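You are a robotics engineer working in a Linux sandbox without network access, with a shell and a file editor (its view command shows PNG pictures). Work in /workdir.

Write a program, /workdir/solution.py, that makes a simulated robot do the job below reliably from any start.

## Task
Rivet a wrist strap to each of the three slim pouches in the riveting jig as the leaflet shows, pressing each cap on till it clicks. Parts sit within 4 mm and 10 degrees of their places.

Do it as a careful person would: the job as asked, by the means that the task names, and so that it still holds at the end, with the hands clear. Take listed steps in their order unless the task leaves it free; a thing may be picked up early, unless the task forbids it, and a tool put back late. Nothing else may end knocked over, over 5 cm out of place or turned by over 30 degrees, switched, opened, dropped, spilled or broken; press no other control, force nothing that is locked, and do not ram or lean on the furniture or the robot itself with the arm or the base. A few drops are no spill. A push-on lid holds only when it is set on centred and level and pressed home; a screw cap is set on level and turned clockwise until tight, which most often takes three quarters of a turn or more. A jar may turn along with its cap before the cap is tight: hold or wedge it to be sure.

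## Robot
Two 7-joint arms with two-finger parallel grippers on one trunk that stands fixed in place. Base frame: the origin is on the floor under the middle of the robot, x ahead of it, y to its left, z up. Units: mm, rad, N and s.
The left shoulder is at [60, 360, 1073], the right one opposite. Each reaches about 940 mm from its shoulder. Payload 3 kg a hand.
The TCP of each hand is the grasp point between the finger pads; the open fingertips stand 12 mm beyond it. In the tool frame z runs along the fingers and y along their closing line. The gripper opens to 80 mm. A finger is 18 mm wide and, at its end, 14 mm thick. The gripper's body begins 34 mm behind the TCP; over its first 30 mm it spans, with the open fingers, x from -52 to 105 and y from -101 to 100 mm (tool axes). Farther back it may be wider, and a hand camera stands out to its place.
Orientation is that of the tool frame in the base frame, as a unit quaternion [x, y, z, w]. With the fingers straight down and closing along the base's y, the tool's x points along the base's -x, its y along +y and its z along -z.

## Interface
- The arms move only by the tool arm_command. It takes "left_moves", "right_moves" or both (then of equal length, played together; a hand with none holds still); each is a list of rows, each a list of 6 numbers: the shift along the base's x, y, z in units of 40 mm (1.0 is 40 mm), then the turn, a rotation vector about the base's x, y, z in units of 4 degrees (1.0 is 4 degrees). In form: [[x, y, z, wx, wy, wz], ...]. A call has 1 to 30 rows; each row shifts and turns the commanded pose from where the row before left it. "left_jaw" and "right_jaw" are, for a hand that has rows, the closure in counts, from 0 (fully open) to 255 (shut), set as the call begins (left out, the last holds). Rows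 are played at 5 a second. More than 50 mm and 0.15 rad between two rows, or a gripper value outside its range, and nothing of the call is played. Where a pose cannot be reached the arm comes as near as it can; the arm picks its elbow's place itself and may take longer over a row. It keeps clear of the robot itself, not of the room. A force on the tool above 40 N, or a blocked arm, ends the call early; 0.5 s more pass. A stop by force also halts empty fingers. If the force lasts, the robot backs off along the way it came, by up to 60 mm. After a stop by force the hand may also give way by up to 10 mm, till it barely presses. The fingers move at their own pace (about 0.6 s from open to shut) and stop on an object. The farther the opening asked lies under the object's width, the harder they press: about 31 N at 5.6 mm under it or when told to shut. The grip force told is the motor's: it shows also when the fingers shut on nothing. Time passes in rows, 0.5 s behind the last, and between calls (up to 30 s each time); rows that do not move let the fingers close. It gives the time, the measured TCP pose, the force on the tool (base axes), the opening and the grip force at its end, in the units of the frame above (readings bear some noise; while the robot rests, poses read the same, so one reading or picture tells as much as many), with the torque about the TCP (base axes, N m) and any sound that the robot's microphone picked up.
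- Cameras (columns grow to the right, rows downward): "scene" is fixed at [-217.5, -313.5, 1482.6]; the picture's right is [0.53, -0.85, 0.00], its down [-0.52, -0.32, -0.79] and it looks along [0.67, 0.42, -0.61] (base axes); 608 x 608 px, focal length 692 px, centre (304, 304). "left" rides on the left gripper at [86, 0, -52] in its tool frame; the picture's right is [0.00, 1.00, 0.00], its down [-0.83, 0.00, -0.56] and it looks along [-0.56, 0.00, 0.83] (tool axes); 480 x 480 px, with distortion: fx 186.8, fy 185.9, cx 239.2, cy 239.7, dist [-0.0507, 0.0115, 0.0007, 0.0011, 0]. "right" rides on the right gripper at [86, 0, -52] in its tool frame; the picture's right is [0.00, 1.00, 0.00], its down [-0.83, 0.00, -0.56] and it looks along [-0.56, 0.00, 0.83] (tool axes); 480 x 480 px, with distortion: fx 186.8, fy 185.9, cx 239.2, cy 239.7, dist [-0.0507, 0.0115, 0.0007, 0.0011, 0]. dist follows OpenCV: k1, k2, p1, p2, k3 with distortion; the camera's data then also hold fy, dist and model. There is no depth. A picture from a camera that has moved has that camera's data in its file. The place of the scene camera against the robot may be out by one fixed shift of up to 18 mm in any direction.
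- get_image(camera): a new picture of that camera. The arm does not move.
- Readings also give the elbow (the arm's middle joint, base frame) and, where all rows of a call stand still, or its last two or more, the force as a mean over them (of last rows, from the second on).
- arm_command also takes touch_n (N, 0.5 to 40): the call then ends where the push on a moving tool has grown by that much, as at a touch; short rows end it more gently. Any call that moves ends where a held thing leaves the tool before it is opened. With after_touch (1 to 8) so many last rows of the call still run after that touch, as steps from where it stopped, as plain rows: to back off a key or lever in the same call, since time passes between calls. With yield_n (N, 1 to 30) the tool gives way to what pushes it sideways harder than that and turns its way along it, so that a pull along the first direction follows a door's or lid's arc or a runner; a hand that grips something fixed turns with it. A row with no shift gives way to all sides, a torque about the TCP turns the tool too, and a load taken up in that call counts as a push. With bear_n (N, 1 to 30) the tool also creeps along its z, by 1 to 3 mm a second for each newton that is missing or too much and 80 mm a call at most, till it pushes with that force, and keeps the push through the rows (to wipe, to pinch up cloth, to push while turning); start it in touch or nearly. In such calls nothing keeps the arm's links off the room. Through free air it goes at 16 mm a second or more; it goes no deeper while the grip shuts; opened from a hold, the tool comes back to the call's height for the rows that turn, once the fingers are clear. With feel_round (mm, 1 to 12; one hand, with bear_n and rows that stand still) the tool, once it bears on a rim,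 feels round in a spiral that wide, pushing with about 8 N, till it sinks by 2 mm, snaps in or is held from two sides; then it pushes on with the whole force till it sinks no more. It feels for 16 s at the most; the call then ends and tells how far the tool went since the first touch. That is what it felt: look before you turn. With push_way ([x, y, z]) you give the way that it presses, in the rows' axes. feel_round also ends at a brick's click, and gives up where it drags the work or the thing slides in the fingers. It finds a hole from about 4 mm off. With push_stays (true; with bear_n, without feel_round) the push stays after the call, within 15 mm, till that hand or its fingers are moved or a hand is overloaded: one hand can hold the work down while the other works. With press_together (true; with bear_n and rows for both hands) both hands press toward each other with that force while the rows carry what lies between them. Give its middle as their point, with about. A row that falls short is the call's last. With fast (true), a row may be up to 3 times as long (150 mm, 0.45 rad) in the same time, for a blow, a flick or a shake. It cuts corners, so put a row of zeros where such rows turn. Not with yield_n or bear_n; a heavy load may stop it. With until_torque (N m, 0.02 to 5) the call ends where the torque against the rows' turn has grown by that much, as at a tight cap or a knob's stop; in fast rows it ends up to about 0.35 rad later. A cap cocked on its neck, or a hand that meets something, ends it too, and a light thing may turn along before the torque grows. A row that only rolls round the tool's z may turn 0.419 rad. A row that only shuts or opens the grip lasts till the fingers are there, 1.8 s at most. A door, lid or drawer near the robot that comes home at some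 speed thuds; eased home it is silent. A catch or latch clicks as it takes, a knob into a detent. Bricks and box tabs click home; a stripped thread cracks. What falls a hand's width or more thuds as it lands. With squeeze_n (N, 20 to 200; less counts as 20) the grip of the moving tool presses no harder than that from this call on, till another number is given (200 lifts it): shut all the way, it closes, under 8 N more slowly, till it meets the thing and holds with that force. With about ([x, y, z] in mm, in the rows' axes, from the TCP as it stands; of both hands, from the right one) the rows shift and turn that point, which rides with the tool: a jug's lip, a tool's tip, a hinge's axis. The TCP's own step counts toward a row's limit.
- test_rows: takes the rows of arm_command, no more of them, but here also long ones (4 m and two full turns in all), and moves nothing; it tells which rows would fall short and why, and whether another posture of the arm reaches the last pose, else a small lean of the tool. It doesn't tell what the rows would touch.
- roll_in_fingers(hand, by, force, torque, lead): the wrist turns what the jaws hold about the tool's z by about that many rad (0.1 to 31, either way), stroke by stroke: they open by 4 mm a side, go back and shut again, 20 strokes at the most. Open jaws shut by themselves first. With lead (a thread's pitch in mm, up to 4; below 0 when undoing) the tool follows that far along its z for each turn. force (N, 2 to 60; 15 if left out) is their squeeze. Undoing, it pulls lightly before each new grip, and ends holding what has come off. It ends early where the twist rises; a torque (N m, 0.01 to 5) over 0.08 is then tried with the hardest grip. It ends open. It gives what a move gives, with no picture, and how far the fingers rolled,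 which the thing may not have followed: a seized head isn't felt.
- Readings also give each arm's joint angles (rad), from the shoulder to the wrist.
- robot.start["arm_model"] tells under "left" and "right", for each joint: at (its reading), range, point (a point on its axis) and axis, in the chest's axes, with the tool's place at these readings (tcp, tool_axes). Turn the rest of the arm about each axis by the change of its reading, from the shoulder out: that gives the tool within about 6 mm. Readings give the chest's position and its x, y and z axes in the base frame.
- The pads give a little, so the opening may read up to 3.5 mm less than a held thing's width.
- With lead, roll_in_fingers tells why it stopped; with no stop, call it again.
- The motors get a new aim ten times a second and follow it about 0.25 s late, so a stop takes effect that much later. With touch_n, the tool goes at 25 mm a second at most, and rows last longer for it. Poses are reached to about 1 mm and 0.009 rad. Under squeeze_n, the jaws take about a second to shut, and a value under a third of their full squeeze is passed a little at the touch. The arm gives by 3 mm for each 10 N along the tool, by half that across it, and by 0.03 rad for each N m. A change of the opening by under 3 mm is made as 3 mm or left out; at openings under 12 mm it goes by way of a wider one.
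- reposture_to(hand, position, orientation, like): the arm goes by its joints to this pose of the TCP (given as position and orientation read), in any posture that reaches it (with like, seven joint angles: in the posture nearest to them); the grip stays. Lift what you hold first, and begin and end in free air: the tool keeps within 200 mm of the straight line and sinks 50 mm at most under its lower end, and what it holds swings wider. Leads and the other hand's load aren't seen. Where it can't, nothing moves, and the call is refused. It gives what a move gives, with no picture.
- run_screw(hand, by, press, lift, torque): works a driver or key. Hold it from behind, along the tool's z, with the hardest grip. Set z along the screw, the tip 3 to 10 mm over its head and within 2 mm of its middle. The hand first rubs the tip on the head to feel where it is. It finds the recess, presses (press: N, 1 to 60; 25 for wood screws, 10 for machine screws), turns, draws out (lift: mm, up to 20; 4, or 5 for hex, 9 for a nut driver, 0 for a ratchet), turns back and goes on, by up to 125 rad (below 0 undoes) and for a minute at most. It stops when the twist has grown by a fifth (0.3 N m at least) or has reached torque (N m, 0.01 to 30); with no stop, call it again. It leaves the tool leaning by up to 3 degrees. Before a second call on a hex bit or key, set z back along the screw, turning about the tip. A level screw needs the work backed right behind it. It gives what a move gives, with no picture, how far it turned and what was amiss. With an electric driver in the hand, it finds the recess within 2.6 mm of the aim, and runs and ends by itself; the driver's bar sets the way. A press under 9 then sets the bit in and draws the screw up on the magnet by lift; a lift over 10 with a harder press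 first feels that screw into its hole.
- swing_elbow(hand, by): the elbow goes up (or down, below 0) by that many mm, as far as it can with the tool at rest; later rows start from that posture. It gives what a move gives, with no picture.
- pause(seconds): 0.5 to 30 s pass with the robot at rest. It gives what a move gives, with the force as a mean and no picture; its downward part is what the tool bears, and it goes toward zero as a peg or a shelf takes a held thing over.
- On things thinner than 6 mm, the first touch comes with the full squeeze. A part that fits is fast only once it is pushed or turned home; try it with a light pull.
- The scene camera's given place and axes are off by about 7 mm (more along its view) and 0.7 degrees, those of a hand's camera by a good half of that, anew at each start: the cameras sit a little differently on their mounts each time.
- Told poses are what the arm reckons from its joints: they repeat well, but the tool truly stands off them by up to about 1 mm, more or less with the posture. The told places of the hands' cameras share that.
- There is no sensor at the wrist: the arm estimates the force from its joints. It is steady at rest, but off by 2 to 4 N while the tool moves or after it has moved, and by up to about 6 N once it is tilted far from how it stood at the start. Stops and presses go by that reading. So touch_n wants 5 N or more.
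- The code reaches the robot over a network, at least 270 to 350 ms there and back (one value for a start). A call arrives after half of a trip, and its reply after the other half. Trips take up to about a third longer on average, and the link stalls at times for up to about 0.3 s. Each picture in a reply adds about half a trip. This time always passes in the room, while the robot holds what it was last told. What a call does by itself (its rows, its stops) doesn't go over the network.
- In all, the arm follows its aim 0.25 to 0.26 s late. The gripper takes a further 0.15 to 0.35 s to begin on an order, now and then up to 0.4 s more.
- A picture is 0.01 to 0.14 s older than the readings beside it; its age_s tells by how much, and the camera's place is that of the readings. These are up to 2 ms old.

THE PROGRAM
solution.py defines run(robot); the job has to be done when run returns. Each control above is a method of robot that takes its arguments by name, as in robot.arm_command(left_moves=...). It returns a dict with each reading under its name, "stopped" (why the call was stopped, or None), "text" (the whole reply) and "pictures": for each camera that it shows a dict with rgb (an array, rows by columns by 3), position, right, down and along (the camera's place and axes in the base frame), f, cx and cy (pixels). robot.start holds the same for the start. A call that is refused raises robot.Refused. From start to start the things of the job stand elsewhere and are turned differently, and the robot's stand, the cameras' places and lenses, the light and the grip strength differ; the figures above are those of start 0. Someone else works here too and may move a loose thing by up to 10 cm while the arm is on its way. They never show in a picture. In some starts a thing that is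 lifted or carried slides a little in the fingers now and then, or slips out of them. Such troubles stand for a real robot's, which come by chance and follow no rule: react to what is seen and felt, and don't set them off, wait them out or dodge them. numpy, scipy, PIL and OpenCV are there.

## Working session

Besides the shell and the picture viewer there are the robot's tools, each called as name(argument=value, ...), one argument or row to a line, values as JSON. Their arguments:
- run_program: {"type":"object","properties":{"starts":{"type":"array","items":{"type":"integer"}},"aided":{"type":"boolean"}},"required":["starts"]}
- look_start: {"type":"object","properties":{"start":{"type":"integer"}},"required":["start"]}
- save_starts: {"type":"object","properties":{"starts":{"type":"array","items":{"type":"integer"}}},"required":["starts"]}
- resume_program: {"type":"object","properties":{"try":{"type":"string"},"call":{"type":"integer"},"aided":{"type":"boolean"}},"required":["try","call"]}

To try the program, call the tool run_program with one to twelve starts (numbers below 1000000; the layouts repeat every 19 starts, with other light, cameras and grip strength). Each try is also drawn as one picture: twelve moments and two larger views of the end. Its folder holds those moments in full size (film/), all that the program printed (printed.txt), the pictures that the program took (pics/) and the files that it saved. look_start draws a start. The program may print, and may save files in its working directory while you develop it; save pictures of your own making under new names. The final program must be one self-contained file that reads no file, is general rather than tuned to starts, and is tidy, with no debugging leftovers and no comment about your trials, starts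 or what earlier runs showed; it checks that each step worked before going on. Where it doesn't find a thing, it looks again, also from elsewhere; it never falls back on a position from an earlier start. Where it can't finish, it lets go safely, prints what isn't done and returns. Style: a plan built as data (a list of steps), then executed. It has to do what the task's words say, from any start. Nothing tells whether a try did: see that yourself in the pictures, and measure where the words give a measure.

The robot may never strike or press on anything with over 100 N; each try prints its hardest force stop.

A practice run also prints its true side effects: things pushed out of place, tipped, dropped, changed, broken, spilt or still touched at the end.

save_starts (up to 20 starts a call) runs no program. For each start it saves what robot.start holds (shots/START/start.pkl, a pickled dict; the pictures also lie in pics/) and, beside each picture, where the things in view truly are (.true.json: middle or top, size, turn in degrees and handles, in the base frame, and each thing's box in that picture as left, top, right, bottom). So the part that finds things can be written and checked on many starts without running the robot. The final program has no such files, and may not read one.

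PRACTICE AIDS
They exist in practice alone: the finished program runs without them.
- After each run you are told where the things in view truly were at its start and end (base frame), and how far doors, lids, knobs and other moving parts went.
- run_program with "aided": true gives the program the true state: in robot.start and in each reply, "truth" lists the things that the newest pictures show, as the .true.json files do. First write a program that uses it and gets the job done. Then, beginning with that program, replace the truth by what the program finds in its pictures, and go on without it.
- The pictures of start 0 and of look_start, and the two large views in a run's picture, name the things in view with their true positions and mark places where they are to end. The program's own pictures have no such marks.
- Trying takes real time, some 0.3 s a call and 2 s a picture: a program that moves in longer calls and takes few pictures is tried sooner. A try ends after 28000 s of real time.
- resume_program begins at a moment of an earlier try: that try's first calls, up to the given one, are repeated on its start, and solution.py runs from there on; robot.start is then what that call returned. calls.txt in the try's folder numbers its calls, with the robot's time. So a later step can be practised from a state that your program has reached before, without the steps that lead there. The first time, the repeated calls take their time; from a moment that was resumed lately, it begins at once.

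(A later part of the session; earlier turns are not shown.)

View /workdir/runs/017_start0/film.png

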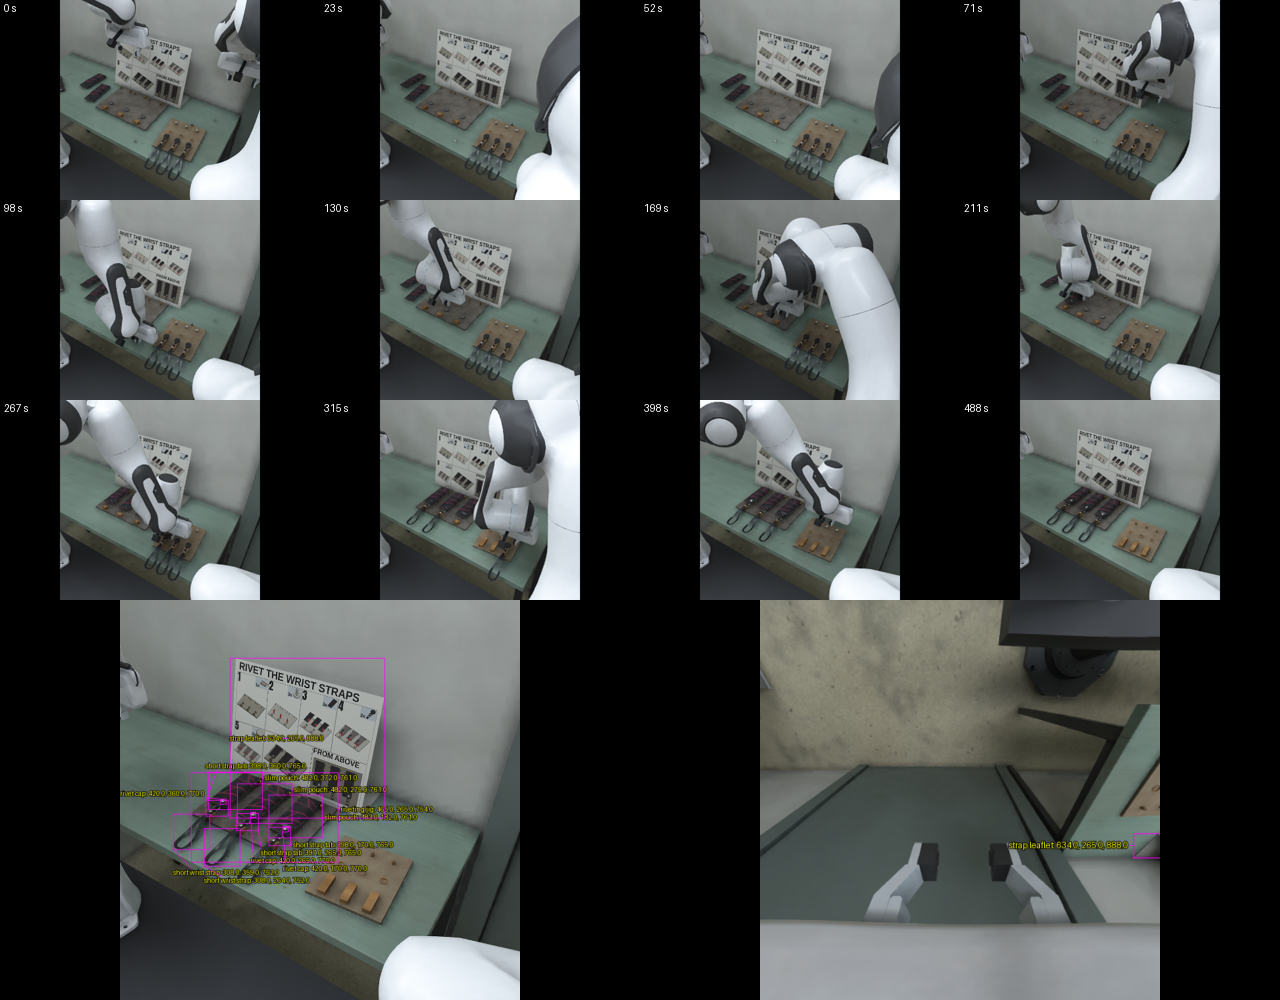

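```bash
cd /workdir; wc -l src/*.py; cat src/a_geometry.py src/b_vision.py src/c_shapes.py
```

```text
   93 src/a_geometry.py
  260 src/b_vision.py
  136 src/c_shapes.py
  128 src/d_hand.py
  216 src/e_room.py
  177 src/f_finding.py
  124 src/g_grips.py
  381 src/h_job.py
   42 src/y_plan.py
 1557 total
"""Rivet a wrist strap to each of three pouches in the riveting jig.

The leaflet's order is kept: posts into the anvils, pouches over the posts,
strap tabs over the posts, caps pressed on. Every part is found and measured
by fitting its outline to the hand cameras' pictures. Lengths are in mm and
angles in degrees.
"""
import copy
import itertools
import math
import re
from collections import namedtuple

import cv2
import numpy as np
from scipy.spatial.transform import Rotation


# ---------------------------------------------------------------- geometry

def frame(position=(0, 0, 0), axes=None):
    result = np.eye(4)
    result[:3, 3] = position
    if axes is not None:
        result[:3, :3] = axes
    return result


def turn(*vector):
    """Rotation matrix of a rotation vector."""
    return cv2.Rodrigues(np.radians(np.array(vector, float)))[0]


def level(x, y, z, yaw=0.0):
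    return frame((x, y, z), turn(0, 0, yaw))


def nudge(six):
    """Frame of a small shift and rotation vector."""
    return frame(six[:3], turn(*six[3:6]))


def inverse(f):
    return frame(-f[:3, :3].T @ f[:3, 3], f[:3, :3].T)


def apply(f, points):
    return np.asarray(points, float) @ f[:3, :3].T + f[:3, 3]


def unit(v):
    return v / np.maximum(np.linalg.norm(v, axis=-1, keepdims=True), 1e-9)


def wrap(angle):
    return (angle + 180.0) % 360.0 - 180.0


def heading(v):
    return math.degrees(math.atan2(v[1], v[0]))


def yaw_of(f):
    return heading(f[:3, 0])


def lean_of(f):
    """Angle of the frame's z axis from the vertical."""
    return math.degrees(math.acos(np.clip(f[2, 2], -1, 1)))


def apart(a, b):
    """Horizontal distance."""
    return math.hypot(a[0] - b[0], a[1] - b[1])


def span(low, high, step):
    return np.linspace(low, high, int(round((high - low) / step)) + 1)


def corners(low, high):
    return np.array(list(itertools.product(*zip(low, high))), float)


FINGERS_DOWN = np.diag([-1.0, 1.0, -1.0])


def tool_frame(pose):
    """Frame of a pose (x, y, z, yaw, tilt). At yaw 0 the camera is on the
    robot's side of the hand; a positive tilt raises the camera."""
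    return frame(pose[:3], turn(0, 0, pose[3]) @ FINGERS_DOWN @ turn(0, pose[4], 0))


# ---------------------------------------------------------------- pictures

NOMINAL_MOUNT = frame((86.3, 0, -52.0), turn(0, -34.2, 0) @ turn(0, 0, 90))
FINGERTIP = 12.0
FINGER_HULLS = (
    [(x, y, z) for y in (-0.3, 14.6) for x, z in ((9.3, 9.9), (4, 12.3), (-6, 12.3), (-9.3, 8), (-9.3, -6), (9.3, -6))],
    [(x, y, z) for x in (-10.5, 10.5) for y, z in ((7.5, -5), (17, -5), (14, -40), (34, -28))],
)
HAND_BODY = (11.0, 0.0, -34.0)
BLUR = 1.1


class View:
    """A hand camera's picture. `mount` is the camera's frame in the tool's."""

    def __init__(self, picture, mount, opening):
        u, _, vt = np.linalg.svd(np.stack([picture['right'], picture['down'], picture['along']], 1))
        self.tool = frame(picture['position'], u @ vt) @ inverse(NOMINAL_MOUNT)
        self.mount = mount
        self.opening = opening
        self.focal = np.array([picture['f'], picture.get('fy', picture['f'])], float)
        self.centre = np.array([picture['cx'], picture['cy']], float)
        self.dist = [float(d) for d in picture.get('dist', np.zeros(5))]
        self.rgb = np.asarray(picture['rgb'], np.float32)
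        self.smooth, self.blurred = (cv2.GaussianBlur(self.rgb, (0, 0), blur) for blur in (0.7, BLUR))
        self.hidden = self.gripper_mask()

    @property
    def camera(self):
        return self.tool @ self.mount

    def pixels(self, points):
        """Where points in the camera's frame show."""
        depth = np.maximum(points[..., 2], 1.0)
        x, y = np.clip(points[..., 0] / depth, -3, 3), np.clip(points[..., 1] / depth, -3, 3)
        k1, k2, p1, p2, k3 = self.dist
        r = x * x + y * y
        gain = 1 + r * (k1 + r * (k2 + r * k3))
        bent = np.stack([x * gain + 2 * p1 * x * y + p2 * (r + 2 * x * x),
                         y * gain + 2 * p2 * x * y + p1 * (r + 2 * y * y)], -1)
        return bent * self.focal + self.centre

    def project(self, points):
        return self.pixels(apply(inverse(self.camera), points))

    def cover(self, hulls):
        """Mask of the pixels that these convex things take up."""
        mask = np.zeros(self.rgb.shape[:2], np.uint8)
        for hull in hulls:
            seen = apply(inverse(self.camera), hull)
            if (np.hypot(seen[:, 0], seen[:, 1]) < 2.5 * seen[:, 2]).all():
                cv2.fillConvexPoly(mask, cv2.convexHull(np.round(self.pixels(seen) * 8).astype(np.int32)), 1, shift=3)
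        return cv2.dilate(mask, np.ones((3, 3), np.uint8))

    def gripper_mask(self):
        mask = self.cover(apply(self.tool, (np.array(hull) + (0, self.opening / 2, 0)) * (1, side, 1))
                          for hull in FINGER_HULLS for side in (1, -1))
        mask[int(self.project(apply(self.tool, HAND_BODY))[1]) - 7:] = 1
        return mask

    def without(self, solid):
        """The same view with the boxes of a solid left out of it."""
        view = copy.copy(self)
        view.hidden = self.hidden | self.cover(apply(middle, corners(-half, half)) for middle, half in solid)
        return view

    def shows(self, uv, past_gripper=True):
        rows, columns = self.hidden.shape
        inside = (uv[..., 0] > 3) & (uv[..., 0] < columns - 4) & (uv[..., 1] > 3) & (uv[..., 1] < rows - 4)
        if not past_gripper:
            return inside
        u = np.clip(np.round(uv[..., 0]), 0, columns - 1).astype(int)
        v = np.clip(np.round(uv[..., 1]), 0, rows - 1).astype(int)
        return inside & (self.hidden[v, u] == 0)


def sample(image, uv, method=cv2.INTER_LINEAR):
    uv = uv.astype(np.float32)
    return cv2.remap(image, uv[..., 0], uv[..., 1], method, borderMode=cv2.BORDER_REPLICATE)


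# ---------------------------------------------------------------- outlines
# An outline is an array with a row for each point on a thing's edges: the
# point, the edge's direction and the kind of step in colour. Seen from the
# camera, the thing lies to the left of the direction.

DARKER, ANY, BRIGHTER = -1, 0, 1


def line(a, b, kind, step=1.5):
    a, b = np.array(a, float), np.array(b, float)
    count = max(1, int(round(np.linalg.norm(b - a) / step)))
    points = a + (np.arange(count)[:, None] + 0.5) / count * (b - a)
    return np.c_[points, np.tile(unit(b - a), (count, 1)), np.full(count, kind)]


def polyline(points, z, kind, step=1.5):
    return np.vstack([line((*a, z), (*b, z), kind, step) for a, b in zip(points, points[1:])])


def circle(centre, radius, kind, count=32):
    angle = (np.arange(count) + 0.5) * 2 * np.pi / count
    out = np.c_[np.cos(angle), np.sin(angle), np.zeros(count)]
    return np.c_[np.array(centre) + radius * out, -out[:, 1], out[:, 0], out[:, 2], np.full(count, kind)]


def facing(outline, eye):
    """For level edges: the cosine between the way out of the thing and the way to the eye."""
    out = np.c_[outline[:, 4], -outline[:, 3], np.zeros(len(outline))]
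    return (out * unit(eye - outline[:, :3])).sum(1)


def mirrored(outline):
    return np.vstack([outline, outline * (1, -1, 1, -1, 1, -1, 1)])


def finger_outline(opening):
    one = np.vstack([
        line((9, 9.45, -4.5), (9, 9.45, 7.5), DARKER, 0.8),
        line((9, 14.3, -4.5), (9, 14.3, 7.0), BRIGHTER, 1.2),
        line((9, 8.0, 9.7), (9, 2.0, 9.7), DARKER, 0.6),
        line((-7, 8.0, -6.05), (7, 8.0, -6.05), DARKER, 1.2),
        line((-9, 1.2, -5.5), (-9, 7.0, -5.5), DARKER, 0.6),
    ])
    one[:, 1] += opening / 2
    return mirrored(one)


# ---------------------------------------------------------------- fitting

Sight = namedtuple('Sight', 'view shape place past_gripper', defaults=(True,))
Sight.__doc__ = """One thing in one picture. place(x) gives the thing's frame in the camera's
for the unknowns x; shape(eye) gives its outline as seen from a point in its own frame."""
Fit = namedtuple('Fit', 'x support')


def trace(view, outline, placed):
    """Pixels of the outline and their outward normals, for one frame or a stack of frames."""
    axes = np.swapaxes(placed[..., :3, :3], -1, -2)
    points = outline[:, :3] @ axes + placed[..., None, :3, 3]
    uv = view.pixels(points)
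    along = unit(view.pixels(points + 0.2 * outline[:, 3:6] @ axes) - uv)
    return uv, np.stack([-along[..., 1], along[..., 0]], -1)


def contrast(inside, outside, kind):
    """Strength of the step between two colours, against their brightness."""
    step = inside - outside
    light = step.mean(-1)
    tint = np.linalg.norm(step - light[..., None], axis=-1)
    return np.where(kind == ANY, np.hypot(light, 1.5 * tint), light * kind)


def find_edges(view, uv, normals, kind, reach):
    """For each point the offset along its normal to the best edge, and the edge's strength."""
    offsets = span(-reach - 0.75, reach + 0.75, 0.25)
    profile = sample(view.smooth, uv[:, None] + offsets[:, None] * normals[:, None], cv2.INTER_CUBIC)
    steps = contrast(profile[:, :-4], profile[:, 4:], kind[:, None])
    offsets = offsets[2:-2]
    middle = steps[:, 1:-1]
    peaks = np.where((middle >= steps[:, :-2]) & (middle >= steps[:, 2:]), middle, 0)
    best = (peaks * np.exp(-0.7 * (offsets[1:-1] / reach) ** 2)).argmax(1)
    rows = np.arange(len(uv))
    a, b, c = (steps[rows, best + k] for k in range(3))
    fine = np.clip(0.5 * (a - c) / np.minimum(a - 2 * b + c, -1e-6), -1, 1)
    strength = np.maximum(peaks[rows, best], 0) / (profile.mean((1, 2)) + 20)
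    return offsets[best + 1] + 0.25 * fine, strength


def fit(sights, start, spread, reaches=(4, 3, 2, 1.5, 1.5)):
    """Move the unknowns till the outlines lie on the pictures' edges. `spread` is how far each
    may be off its start. Also gives for each sight the share of its outline that met an edge."""
    start, spread = np.array(start, float), np.array(spread, float)
    x = start.copy()
    support = []
    for reach in reaches:
        found = []
        for sight in sights:
            placed = sight.place(x)
            outline = sight.shape(inverse(placed)[:3, 3])
            uv, normals = trace(sight.view, outline, placed)
            keep = sight.view.shows(uv, sight.past_gripper)
            if keep.sum() < 6:
                found.append(None)
                continue
            outline, uv, normals = outline[keep], uv[keep], normals[keep]
            offset, strength = find_edges(sight.view, uv, normals, outline[:, 6], reach)
            found.append((outline[:, :3], uv + offset[:, None] * normals, normals, np.clip(strength / 0.05, 0, 1) ** 2))
        live = [(sight, f) for sight, f in zip(sights, found) if f]
        if not live:
            return Fit(x, [0.0] * len(sights))

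        def misses(values):
            return [((s.view.pixels(apply(s.place(values), f[0])) - f[1]) * f[2]).sum(1) for s, f in live]

        miss = np.concatenate(misses(x))
        slope = np.stack([np.concatenate(misses(x + 0.02 * e)) - miss for e in np.eye(len(x))], 1) / 0.02
        trust = np.concatenate([f[3] for _, f in live])
        change = np.zeros(len(x))
        for scale in (reach / 2, reach / 3, reach / 4, reach / 4):
            weight = trust / (1 + ((miss + slope @ change) / scale) ** 2) / 0.5 ** 2
            change = -np.linalg.solve(slope.T @ (weight[:, None] * slope) + np.diag(spread ** -2),
                                      slope.T @ (weight * miss) + (x - start) / spread ** 2)
        x = x + change
        shares = iter(float(np.mean(f[3] * (np.abs(m) < 0.7))) for m, (_, f) in zip(misses(x), live))
        support = [next(shares) if f else 0.0 for f in found]
    return Fit(x, support)


def scores(view, outline, placed, past_gripper=True):
    """How well the outline lies on edges, from 0 to 1, for each of a stack of frames."""
    result = []
    for first in range(0, len(placed), 2000):
        uv, normals = trace(view, outline, placed[first:first + 2000])
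        inside, outside = sample(view.blurred, uv - BLUR * normals), sample(view.blurred, uv + BLUR * normals)
        step = contrast(inside, outside, outline[:, 6]) / ((inside + outside).mean(-1) / 2 + 20)
        seen = view.shows(uv, past_gripper)
        result.append((np.tanh(step / 0.12) * seen).sum(1) / np.maximum(seen.sum(1), 0.5 * len(outline)))
    return np.concatenate(result)


def shifted(base, shifts):
    """A stack of frames: `base` moved by each shift along the outer axes."""
    stack = np.tile(base, (len(shifts), 1, 1))
    stack[:, :3, 3] += shifts
    return stack


def grid(*ranges):
    return np.array(list(itertools.product(*ranges)), float)


def locate_fingers(view):
    """The camera's frame in the tool's, from the fingers in one picture."""
    outline = finger_outline(view.opening)
    shifts = grid(span(-7, 7, 0.7), span(-7, 7, 0.7), span(-12, 12, 1.0))
    placed = shifted(inverse(NOMINAL_MOUNT), -shifts)
    shift = shifts[scores(view, outline, placed, past_gripper=False).argmax()]
    sight = Sight(view, lambda eye: outline, lambda x: inverse(NOMINAL_MOUNT @ nudge(x)), False)
    return fit([sight], (*shift, 0, 0, 0), (3, 3, 3, 0.3, 0.3, 0.3), (2.5, 2, 1.5, 1.5))


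Found = namedtuple('Found', 'frame support')
FIXED = 1e-3
FLAT = (1.5, 1.5, FIXED, FIXED, FIXED, FIXED)
FLAT_TURNING = (1.5, 1.5, FIXED, FIXED, FIXED, 3)


def locate(views, shape, guess, spread, search=0.0, reaches=(3, 2, 1.5, 1.5)):
    """A thing's frame from its outline, starting at a guess that may be `search` off sideways.
    `spread` says how freely it shifts along and turns about its own axes."""
    if search:
        steps = span(-search, search, max(0.75, search / 10))
        stack = shifted(guess, grid(steps, steps, [0]))
        total = sum(scores(view, shape(apply(inverse(guess), view.camera[:3, 3])), inverse(view.camera) @ stack)
                    for view in views)
        guess = stack[total.argmax()]
    sights = [Sight(view, shape, lambda x, seen=inverse(view.camera) @ guess: seen @ nudge(x)) for view in views]
    result = fit(sights, np.zeros(6), spread, reaches)
    return Found(guess @ nudge(result.x), float(np.mean(result.support)))


# ---------------------------------------------------------------- the things
# Each has its own frame, with z up from its underside. The pouch and the tab
# have their origin at the hole; x points away from the robot when they lie in
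# the jig.

TABLE_ABOUT = 740.0
LOW_THINGS_TOP = 34.0
TABLE_TOP = ((-230.0, 235.0), (-490.0, 680.0))
BOARD = (95.0, 85.0, 9.0)
BOARD_ROWS, TAB_X, TAB_Z, CAP_X, CAP_Z = (50.0, 0.0, -50.0), -33.5, 21.0, 62.3, 19.0
PLATE = (105.0, 150.0, 10.0)
ANVIL_X, ANVIL_YS, ANVIL_TOP, CUP_FLOOR = -45.8, (-95.0, 0.0, 95.0), 19.6, 16.8
POST_HEAD, POST_LENGTH = 3.0, 15.0
FLAP_LOW, FLAP_TOP = 9.5, 12.5
POUCH_LOW, POUCH_HIGH = (-12.6, -16.8, 0.0), (138.2, 38.7, 22.0)
POUCH_MIDDLE = (62.8, 10.95)
TAB_THICK = 3.5
CAP_PROFILE = ((6.3, 0.0), (6.3, 4.2), (5.6, 5.3), (4.2, 6.2), (2.2, 6.8), (0.5, 7.0))
HEAD_PROFILE = ((4.8, 0.0), (5.6, 0.8), (6.0, 1.8), (6.0, POST_HEAD))


def skirted(outline, eye, drop):
    """The outline of a slab: where a side faces the eye, its lower edge bounds the slab."""
    outline = outline.copy()
    outline[facing(outline, eye) > 0, 2] -= drop
    return outline


def jig_shape(eye):
    x, y, z = PLATE
    edges = polyline([(x, y), (-x, y), (-x, -y), (x, -y)], z, ANY, 6)
    parts = [edges[facing(edges, eye) < 0.3]]
    for y in ANVIL_YS:
        parts += [circle((ANVIL_X, y, ANVIL_TOP - 0.5), 10.1, BRIGHTER, 16),
                  circle((ANVIL_X, y, ANVIL_TOP), 6.35, DARKER, 24),
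                  line((-82.85, y - 10, 23.3), (-82.85, y + 10, 23.3), ANY, 2.5)]
    return np.vstack(parts)


def anvil_shape(eye):
    return np.vstack([circle((0, 0, -0.5), 10.1, BRIGHTER, 16), circle((0, 0, 0), 6.35, DARKER, 32)])


def stem_shape(eye, low=POST_HEAD + 1):
    toward = unit(np.array([eye[0], eye[1], 0.0]))
    side = 2.0 * np.array([-toward[1], toward[0], 0.0])
    top, bottom = np.array([0, 0, POST_LENGTH - 1.0]), np.array([0, 0, low])
    tip = circle((0, 0, POST_LENGTH - 0.5), 1.75, ANY, 16)
    if math.hypot(eye[0], eye[1]) < 0.3 * abs(eye[2]):
        return tip
    tip = tip[tip[:, :3] @ toward * eye[2] < 0]
    return np.vstack([line(side + bottom, side + top, ANY, 1.0), line(top - side, bottom - side, ANY, 1.0), tip])


def crosses(points, eye, radius, low, high):
    """Whether the lines from points to the eye pass through a cylinder about the z axis."""
    path = points[:, None] + span(0.5, 20, 0.5)[:, None] * unit(eye - points)[:, None]
    return ((np.hypot(path[..., 0], path[..., 1]) < radius) & (path[..., 2] > low) & (path[..., 2] < high)).any(1)


def silhouette(profile, eye):
    """The outline of a convex turned part with this profile of radii and heights."""
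    angle = np.radians(span(0, 352.5, 7.5))
    body = np.vstack([np.c_[radius * np.cos(angle), radius * np.sin(angle), np.full(len(angle), z)] for radius, z in profile])
    ahead = unit(-eye)
    right = unit(np.cross(ahead, (0.001, 0.002, 1)))
    rays = body - eye
    flat = np.c_[rays @ right, rays @ np.cross(right, ahead)] / (rays @ ahead)[:, None]
    rim = body[cv2.convexHull(flat.astype(np.float32), returnPoints=False).ravel()]
    steps = np.roll(rim, -1, 0) - rim
    return np.c_[rim + steps / 2, unit(steps), np.full(len(rim), ANY)]


def head_shape(eye):
    """A post's head: its upper edge from above, else its silhouette and the flat under it."""
    rise = unit(eye)[2]
    head = circle((0, 0, POST_HEAD), 6.0, ANY, 36) if rise > 0.45 else silhouette(HEAD_PROFILE, eye)
    if rise < -0.3:
        head = np.vstack([head, circle((0, 0, 0), HEAD_PROFILE[0][0], ANY, 24)])
    return head[~crosses(head[:, :3], eye, 2.7, POST_HEAD, POST_LENGTH + 0.5)]


def post_shape(eye):
    stem = stem_shape(eye)
    return np.vstack([head_shape(eye), stem[~crosses(stem[:, :3], eye, 6.3, 0, POST_HEAD)]])


def board_shape(eye):
    x, y, z = BOARD
    edges = polyline([(-x, -y), (x, -y), (x, y), (-x, y), (-x, -y)], z, ANY, 5)
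    return skirted(edges, eye, z)


def cap_shape(eye):
    """The dome against what lies behind it."""
    outline = silhouette(CAP_PROFILE, eye)
    return outline[outline[:, 2] > 3.0]


def flap_shape(eye):
    (x, right, _), (_, left, _) = POUCH_LOW, POUCH_HIGH
    edges = polyline([(11, left), (x, left), (x, right), (11, right)], FLAP_TOP, DARKER, 2.5)
    stitches = [polyline([(-10.9, y + 1), (-10.9, y - 1)], FLAP_TOP, BRIGHTER, 2) for y in span(-10.8, 34.2, 5)]
    stitches += [polyline([(-9.7, y - 1), (-9.7, y + 1)], FLAP_TOP, BRIGHTER, 2) for y in span(-10.8, 34.2, 5)]
    edges = skirted(edges, eye, FLAP_TOP - FLAP_LOW)
    edges[:, 6] = ANY
    return np.vstack([edges, circle((0, 0, FLAP_TOP), 2.9, ANY, 28), *stitches])


def gripped_flap_shape(eye, opening):
    """Between the fingers the pouch is squashed toward its middle line."""
    outline = flap_shape(eye)
    squash = min(1.0, (opening + 3.5) / (POUCH_HIGH[1] - POUCH_LOW[1]))
    outline[:, 1] = POUCH_MIDDLE[1] + squash * (outline[:, 1] - POUCH_MIDDLE[1])
    return outline


def pouch_shape(eye):
    (_, right, _), (end, left, _) = POUCH_LOW, POUCH_HIGH
    sides = np.vstack([polyline([(15, right), (end - 3, right)], 11.0, DARKER, 4),
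                       polyline([(end - 3, left), (15, left)], 11.0, DARKER, 4)])
    return np.vstack([flap_shape(eye), sides[np.abs(facing(sides, eye)) < 0.45]])


def tab_shape(eye):
    half = [(10.9, 0), (10.9, 5.8), (4.2, 11.2), (0, 11.5), (-5.8, 11.4), (-14.5, 5.5), (-17.5, 5.5)]
    edges = np.vstack([polyline(half, TAB_THICK, DARKER, 1.2), polyline([(-21.05, 5), (-21.05, 0)], TAB_THICK, DARKER, 1.2),
                       polyline([(-29.2, 0), (-29.2, 3.8)], 4.7, DARKER, 1.2),
                       polyline([(-33, 4), (-39, 4)], 4.7, DARKER, 1.5),
                       polyline([(-49, 4), (-56, 4)], 4.7, DARKER, 1.5)])
    outline = [skirted(mirrored(edges), eye, TAB_THICK), circle((-44.2, 0, 5.3), 3.7, BRIGHTER, 16)]
    if unit(eye)[2] > 0.9:
        outline.append(circle((0, 0, TAB_THICK), 2.45, DARKER, 20))
    return np.vstack(outline)
```

```bash
cd /workdir; cat src/d_hand.py src/e_room.py
```

```text
# ---------------------------------------------------------------- the hands

class Trouble(Exception):
    """A step did not go as planned and has to be tried anew."""


OPEN = 80.0


class Hand:
    """One arm with its gripper and camera. Poses are (x, y, z, yaw, tilt). `offset` makes the two
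    arms agree on places; `held` is the frame, in the tool's, of the `part` in the fingers."""

    def __init__(self, robot, name):
        self.robot, self.name = robot, name
        self.side = 1 if name == 'left' else -1
        self.shoulder = np.array([60.0, 360.0 * self.side, 1073.0])
        self.mount = NOMINAL_MOUNT
        self.offset, self.bias = np.zeros(3), np.zeros(3)
        self.part, self.held = None, None
        self.reply = robot.start
        self.angles = np.zeros(2)
        self.adopt_orientation()

    def reading(self, what):
        return np.array(self.reply[f'{self.name}_{what}'], float)

    @property
    def tool(self):
        return frame(self.reading('position') + self.bias, Rotation.from_quat(self.reading('orientation')).as_matrix())

    @property
    def pose(self):
        return np.r_[self.tool[:3, 3], self.angles]

    @property
    def opening(self):
        return float(self.reading('gripper_width'))

    @property
    def load(self):
        return placed(self.held, SOLIDS[self.part.kind]) if self.part else []

    def adopt_orientation(self):
        """Take the measured orientation for the commanded one, as the robot does after a stop."""
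        self.aim = self.tool[:3, :3]
        yaw = heading(self.aim[:, 1]) - 90
        upright = turn(0, 0, -yaw) @ self.aim
        self.angles = np.array([self.angles[0] + wrap(yaw - self.angles[0]), -math.degrees(math.asin(upright[0, 2]))])

    def send(self, rows, opening=None, **options):
        options[f'{self.name}_moves'] = [[float(v) for v in row] for row in rows]
        if opening is not None:
            options[f'{self.name}_jaw'] = int(round(np.clip(255 * (1 - opening / OPEN), 0, 255)))
        self.reply = self.robot.arm_command(**options)
        return self.reply['stopped']

    def move(self, *poses, step=45.0, opening=None, **options):
        """Go through the poses in straight lines. Gives the reason if the robot stopped early."""
        here, axes, plan = self.pose, self.aim, []
        for pose in poses:
            change = np.array(pose, float) - here
            count = max(1, math.ceil(np.linalg.norm(change[:3]) / step), math.ceil(np.linalg.norm(change[3:]) / 7.5))
            for k in range(1, count + 1):
                between = here + change * k / count
                turned = tool_frame(between)[:3, :3]
                spin = Rotation.from_matrix(turned @ axes.T).as_rotvec(degrees=True)
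                plan.append((np.r_[change[:3] / count / 40, spin / 4], between[3:], turned))
                axes = turned
            here = here + change
        for first in range(0, len(plan), 30):
            chunk = plan[first:first + 30]
            stopped = self.send([row for row, _, _ in chunk], opening, **options)
            self.angles, self.aim = chunk[-1][1:]
            if Rotation.from_matrix(self.aim.T @ self.tool[:3, :3]).magnitude() > 0.03:
                self.adopt_orientation()
            if stopped:
                return stopped
        return None

    def go(self, *poses, **options):
        """A move through free air."""
        stopped = self.move(*poses, **options)
        if stopped or np.linalg.norm(self.pose[:3] - poses[-1][:3]) > 4:
            raise Trouble(f'the {self.name} arm did not arrive ({stopped or "out of reach"})')

    def set_jaws(self, opening, rows=3):
        self.send([np.zeros(6)] * rows, opening)

    def take(self, part, centre):
        """Note that the fingers hold a part; in shutting they have drawn its centre between them."""
        self.part, self.held, part.state = part, inverse(self.tool) @ part.frame, 'held'
        self.held[1, 3] -= apply(self.held, centre)[1]

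    def look(self):
        picture = self.robot.get_image(camera=self.name)['pictures'][self.name]
        view = View(picture, self.mount, self.opening)
        view.tool[:3, 3] += self.offset
        self.bias = view.tool[:3, 3] - self.reading('position')
        return view


def raised(pose, by):
    return np.array(pose, float) + (0, 0, by, 0, 0)


def pose_at(place, point, yaw, tilt=0.0):
    """The pose that brings a point of the tool's frame to a place."""
    return np.r_[place - apply(tool_frame((0, 0, 0, yaw, tilt)), point), yaw, tilt]


def camera_pose(place, yaw, tilt=0.0):
    return pose_at(place, NOMINAL_MOUNT[:3, 3], yaw, tilt)


def calibrate(hand, fingers, views, jig):
    """Fit the camera's mount and the jig's place together. The fingers tie the camera to the
    tool; the jig, seen from several sides, gives the camera's true direction."""
    first = locate_fingers(fingers[0]).x
    sights = [Sight(view, jig_shape, lambda x, view=view: inverse(view.tool @ NOMINAL_MOUNT @ nudge(x)) @ jig @ level(*x[6:]))
              for view in views]
    sights += [Sight(view, lambda eye, view=view: finger_outline(view.opening),
                     lambda x: inverse(NOMINAL_MOUNT @ nudge(x)), False) for view in fingers]
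    result = fit(sights, (*first, 0, 0, 0, 0), (3, 3, 3, 1, 1, 1, 8, 8, 4, 3), (6, 4, 3, 2, 1.5, 1.5))
    hand.mount = NOMINAL_MOUNT @ nudge(result.x)
    return Found(jig @ level(*result.x[6:]), min(result.support))


# ---------------------------------------------------------------- keeping clear
# A solid is a list of boxes; a box is the frame at its middle and its half sizes.

def box(low, high, base=np.eye(4)):
    low, high = np.array(low, float), np.array(high, float)
    return base @ frame((low + high) / 2), np.abs(high - low) / 2


def placed(base, solid):
    return [(base @ middle, half) for middle, half in solid]


def bottom(solid):
    return min(middle[2, 3] - np.abs(middle[2, :3]) @ half for middle, half in solid)


def round_box(radius, low, high):
    """An upright cylinder, as the four boxes that make up an octagon."""
    return [box((-radius, -0.415 * radius, low), (radius, 0.415 * radius, high), level(0, 0, 0, yaw)) for yaw in (0, 45, 90, 135)]


LEAFLET = frame((112, 0, 0), turn(0, 21.3, 0))
LEAFLET_HALF = 210.0
TALL_THINGS = [
    box((-1, -LEAFLET_HALF, 0), (4, LEAFLET_HALF, 320), LEAFLET),
    box((0, -120, 0), (130, 120, 320), LEAFLET),
    box((233, -2000, -500), (900, 2000, 2000)),
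    box((187, -2000, -500), (900, -485, 2000)),
]
TABLE = [box((TABLE_TOP[0][0], TABLE_TOP[1][0], -50), (TABLE_TOP[0][1], TABLE_TOP[1][1], 0))]
JIG_SOLID = [box((-PLATE[0], -PLATE[1], 0), PLATE), box((112, -LEAFLET_HALF, 0), (233, LEAFLET_HALF, 4))] + [
    part for y in ANVIL_YS for part in (
        box((ANVIL_X - 10, y - 10, 0), (ANVIL_X + 10, y + 10, ANVIL_TOP)), box((-101, y - 12, 0), (-82, y + 12, 28)),
        box((75, y - 25, 0), (81, y - 19, 28)), box((75, y + 42, 0), (81, y + 48, 28)))]
BOARD_SOLID = [box((-BOARD[0], -BOARD[1], 0), BOARD)] + [
    part for y in BOARD_ROWS for part in (
        box((CAP_X - 4, y - 4, 0), (CAP_X + 4, y + 4, CAP_Z + 3)), box((-96, y - 8, 0), (TAB_X - 3, y + 8, TAB_Z)),
        box((-6, y - 9, 0), (12, y + 9, BOARD[2] + 2)))]
SOLIDS = {
    'post': [box((-6, -6, 0), (6, 6, POST_HEAD)), box((-2, -2, 0), (2, 2, POST_LENGTH))],
    'pouch': [box((11, *POUCH_LOW[1:]), POUCH_HIGH), box((*POUCH_LOW[:2], FLAP_LOW), (11, POUCH_HIGH[1], FLAP_TOP))],
    'tab': [box((-55, -11, 0), (11, 11, 5)), box((-100, -10, -14), (-55, 10, 5)),
            box((-125, -18, -21), (-100, 18, -10)), box((-164, -18, -21), (-125, 18, -20))],
    'cap': [box((-6.6, -6.6, 0), (6.6, 6.6, 7))],
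}
HAND_SOLID = [
    box((-20, -103, -107), (20, 103, -34)), box((-32, -32, -112), (32, 32, -88)),
    box((-52, -17, -81), (-20, 17, -44)),
    box((77, -13, -83), (112, 13, -48)), box((20, -6, -101), (80, 6, -70)),
    box((-31, -93, -153), (31, -30, -110)), box((-7, 30, -128), (7, 104, -106)),
] + round_box(45, -300, -110)
FINGER_STEPS = ((9, 0, 14.3, -6, FINGERTIP), (10.5, 7, 21, -18, -6), (10.5, 10, 30, -36, -18))
WRIST_BACK, WRIST_OFFSET, WRIST_HALF = 207.0, 88.0, (58.0, 135.0, 58.0)


def hand_solid(opening):
    return HAND_SOLID + [box((-x, side * (opening / 2 + inner), top), (x, side * (opening / 2 + outer), tip))
                         for x, inner, outer, top, tip in FINGER_STEPS for side in (1, -1)]


def wrist_frame(hand, tool):
    """Where the forearm ends; y runs along the axis of the joint there."""
    flange = apply(tool, (0, 0, -WRIST_BACK))
    axis = unit(np.cross(tool[:3, 2], (hand.shoulder - flange) * (1, 1, 0)))
    inward = np.cross(axis, tool[:3, 2])
    return frame(flange + WRIST_OFFSET * inward, np.c_[inward, axis, tool[:3, 2]])


def reach_margin(hand, pose):
    """How much the elbow and the wrist have to spare in this pose; below zero it is out of reach."""
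    arm = wrist_frame(hand, tool_frame(pose))[:3, 3] - hand.shoulder
    length, twist = np.linalg.norm(arm), (pose[3] - heading(arm)) * hand.side
    return min(length - 215, 695 - length, 3 * (twist + 200), 3 * (110 - twist))


def separation(frames, halves, solid):
    """For each of a stack of solids a lower bound on its distance from another solid."""
    others, sizes = np.array([middle for middle, _ in solid]), np.array([half for _, half in solid])
    axes = frames[:, :, None, :3, :3].swapaxes(-1, -2)
    cosines = axes @ others[:, :3, :3]
    offset = (axes @ (others[:, :3, 3] - frames[:, :, None, :3, 3])[..., None])[..., 0]
    a, b, spread = halves[:, None, :, None], sizes[:, None, :], np.abs(cosines)
    faces = np.maximum(np.abs(offset) - a[..., 0] - (spread * b).sum(-1),
                       np.abs((offset[..., None] * cosines).sum(-2)) - sizes - (spread * a).sum(-2))
    one, two = [1, 2, 0], [2, 0, 1]
    edges = (np.abs(offset[..., two, None] * cosines[..., one, :] - offset[..., one, None] * cosines[..., two, :])
             - a[..., one, :] * spread[..., two, :] - a[..., two, :] * spread[..., one, :]
             - b[..., one] * spread[..., two] - b[..., two] * spread[..., one]) / np.sqrt(np.maximum(1 - spread ** 2, 1e-4))
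    return np.maximum(faces.max(-1), np.where(spread < 0.999, edges, -np.inf).max((-1, -2))).min((1, 2))


def near(solid, point, distance):
    """The boxes of a solid that come within a horizontal distance of a point."""
    return [(middle, half) for middle, half in solid if apart(middle[:3, 3], point) - np.linalg.norm(half) < distance]


def distinct(way):
    return way[:1] + [b for a, b in zip(way, way[1:]) if np.linalg.norm(b - a) > 0.01]


class Part:
    """A loose thing as last seen. `state` is 'loose', 'held' or 'fitted'; `spent` lists the grips that failed."""

    def __init__(self, kind, place):
        self.kind, self.frame, self.state = kind, place, 'loose'
        self.spent = []

    @property
    def position(self):
        return self.frame[:3, 3]

    @property
    def solid(self):
        return placed(self.frame, SOLIDS[self.kind])


class Room:
    """What stands in the hands' way."""

    def __init__(self, jig):
        self.jig, self.board, self.parts = jig, None, []

    @property
    def table(self):
        return self.jig[2, 3]

    def floor(self, points):
        """Height of the table, the board or the jig's plate under each point."""
        height = np.full(np.shape(points)[:-1], self.table)
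        for base, size in ((self.jig, PLATE), (self.board, BOARD)):
            if base is not None:
                height = np.where((np.abs(apply(inverse(base), points)[..., :2]) < size[:2]).all(-1), self.table + size[2], height)
        return height

    def things(self, but=None):
        """What lies on the table."""
        solid = placed(self.jig, JIG_SOLID) + (placed(self.board, BOARD_SOLID) if self.board is not None else [])
        return solid + [piece for part in self.parts if part is not but and part.state != 'held' for piece in part.solid]

    def fixtures(self):
        """What rises from the table, the jig's plate and the board."""
        return [(middle, half) for middle, half in self.things() if half[:2].min() < 80]

    def gaps(self, hand, poses, opening, load=(), but=None, only_tall=False):
        """For each pose the distance from the tall things, and from the table and what lies on it."""
        solid = hand_solid(opening) + list(load)
        tools = np.array([tool_frame(pose) for pose in poses])
        frames = tools[:, None] @ np.array([middle for middle, _ in solid])
        frames = np.concatenate([frames, [[wrist_frame(hand, tool)] for tool in tools]], 1)
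        halves = np.array([half for _, half in solid] + [WRIST_HALF])
        tall = separation(frames, halves, placed(self.jig, TALL_THINGS))
        if only_tall:
            return tall
        bottoms = frames[..., 2, 3] - (np.abs(frames[..., 2, :3]) * halves).sum(-1) - self.table
        low = bottoms.min(1) - LOW_THINGS_TOP
        close = low < 10
        if close.any():
            deep = bottoms.min(0) < LOW_THINGS_TOP + 10
            places = frames[close][:, deep, :3, 3].reshape(-1, 3)
            centre = places.mean(0)
            radius = max(apart(centre, place) for place in places) + np.linalg.norm(halves[deep], axis=1).max() + 10
            low[close] = separation(frames[close][:, deep], halves[deep], placed(self.jig, TABLE) + near(self.things(but), centre, radius))
        return tall, np.minimum(low, 10)

    def passes(self, hand, way, opening, load, but, needs):
        """Whether the hand keeps the needed gaps all along a way."""
        for a, b in zip(way, way[1:]):
            count = 2 + int(max(np.linalg.norm((b - a)[:3]) / 10, np.abs(b - a)[3:].max() / 4))
            poses = np.linspace(a, b, count)
            tall, low = self.gaps(hand, poses, opening, load, but)
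            if tall.min() < needs[0] or low.min() < needs[1] or min(reach_margin(hand, pose) for pose in poses) < needs[2]:
                return False
        return True

    def needs(self, hand, poses, opening, load, but):
        """The gaps to keep near these poses: the usual ones, or less where they leave no more."""
        tall, low = self.gaps(hand, poses, opening, load, but)
        return min(20, tall.min() - 1.5), min(3.5, low.min() - 0.5), min(-10, *(reach_margin(hand, pose) - 5 for pose in poses))

    def way_out(self, hand, pose, opening, load=(), but=None):
        """Poses that lead from a pose up to the height for crossing, from where the hand can draw back."""
        needs = self.needs(hand, [pose], opening, load, but)
        outward = math.copysign(1, pose[1] - self.jig[1, 3])
        rise = self.table + LOW_THINGS_TOP + 6 - bottom(placed(tool_frame(pose), hand_solid(opening) + list(load)))
        rise = rise if rise > 2 else 0.0
        for (back, aside), first in itertools.product(((0, 0), (15, 0), (35, 0), (0, 25), (0, 50), (5, 75), (0, 100)), (rise, min(rise, 14))):
            beside = pose + (-back, aside * outward, 0, 0, 0)
            way = [pose, raised(pose, first), raised(beside, first), raised(beside, rise)]
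            drawn = np.r_[min(beside[0], self.jig[0, 3] + 20), way[-1][1:]]
            if self.passes(hand, [way[-1], drawn], opening, load, but, (*needs[:2], -999)) and self.passes(hand, way, opening, load, but, needs):
                return distinct(way)
        return None

    def allows(self, hand, pose, opening, load=(), but=None, tall=20, low=2.5):
        """Whether the hand can get to a pose with these gaps; the one below it may be 2 mm less."""
        if reach_margin(hand, pose) < 15:
            return False
        gaps = self.gaps(hand, [pose, raised(pose, 2)], opening, load, but)
        return gaps[0].min() >= tall and gaps[1][1] >= low and self.way_out(hand, pose, opening, load, but) is not None

    def route(self, hand, goal, opening, load=(), but=None):
        """Poses that lead from where the hand is to the goal, over the things and round the leaflet."""
        out, back = self.way_out(hand, hand.pose, opening, load, but), self.way_out(hand, goal, opening, load, but)
        if out and back:
            needs = self.needs(hand, [out[0], out[-1], back[0], back[-1]], opening, load, but)
            if apart(out[0], goal) < 40 and self.passes(hand, [out[0], goal], opening, load, but, needs):
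                return [goal]
            for lift, limit in itertools.product((0, 20), (math.inf, 60, 20, -20, -60, -110)):
                ends = [np.r_[min(pose[0], self.jig[0, 3] + limit), raised(pose, lift)[1:]] for pose in (out[-1], back[-1])]
                for bend in ([], [np.r_[self.jig[0, 3] - 20, np.mean(ends, 0)[1:]]]):
                    way = [out[-1], ends[0], *bend, ends[1], back[-1]]
                    if self.passes(hand, way, opening, load, but, needs):
                        return distinct(out + way[1:-1] + back[::-1])[1:] or [goal]
        raise Trouble(f'no clear way for the {hand.name} arm')
```

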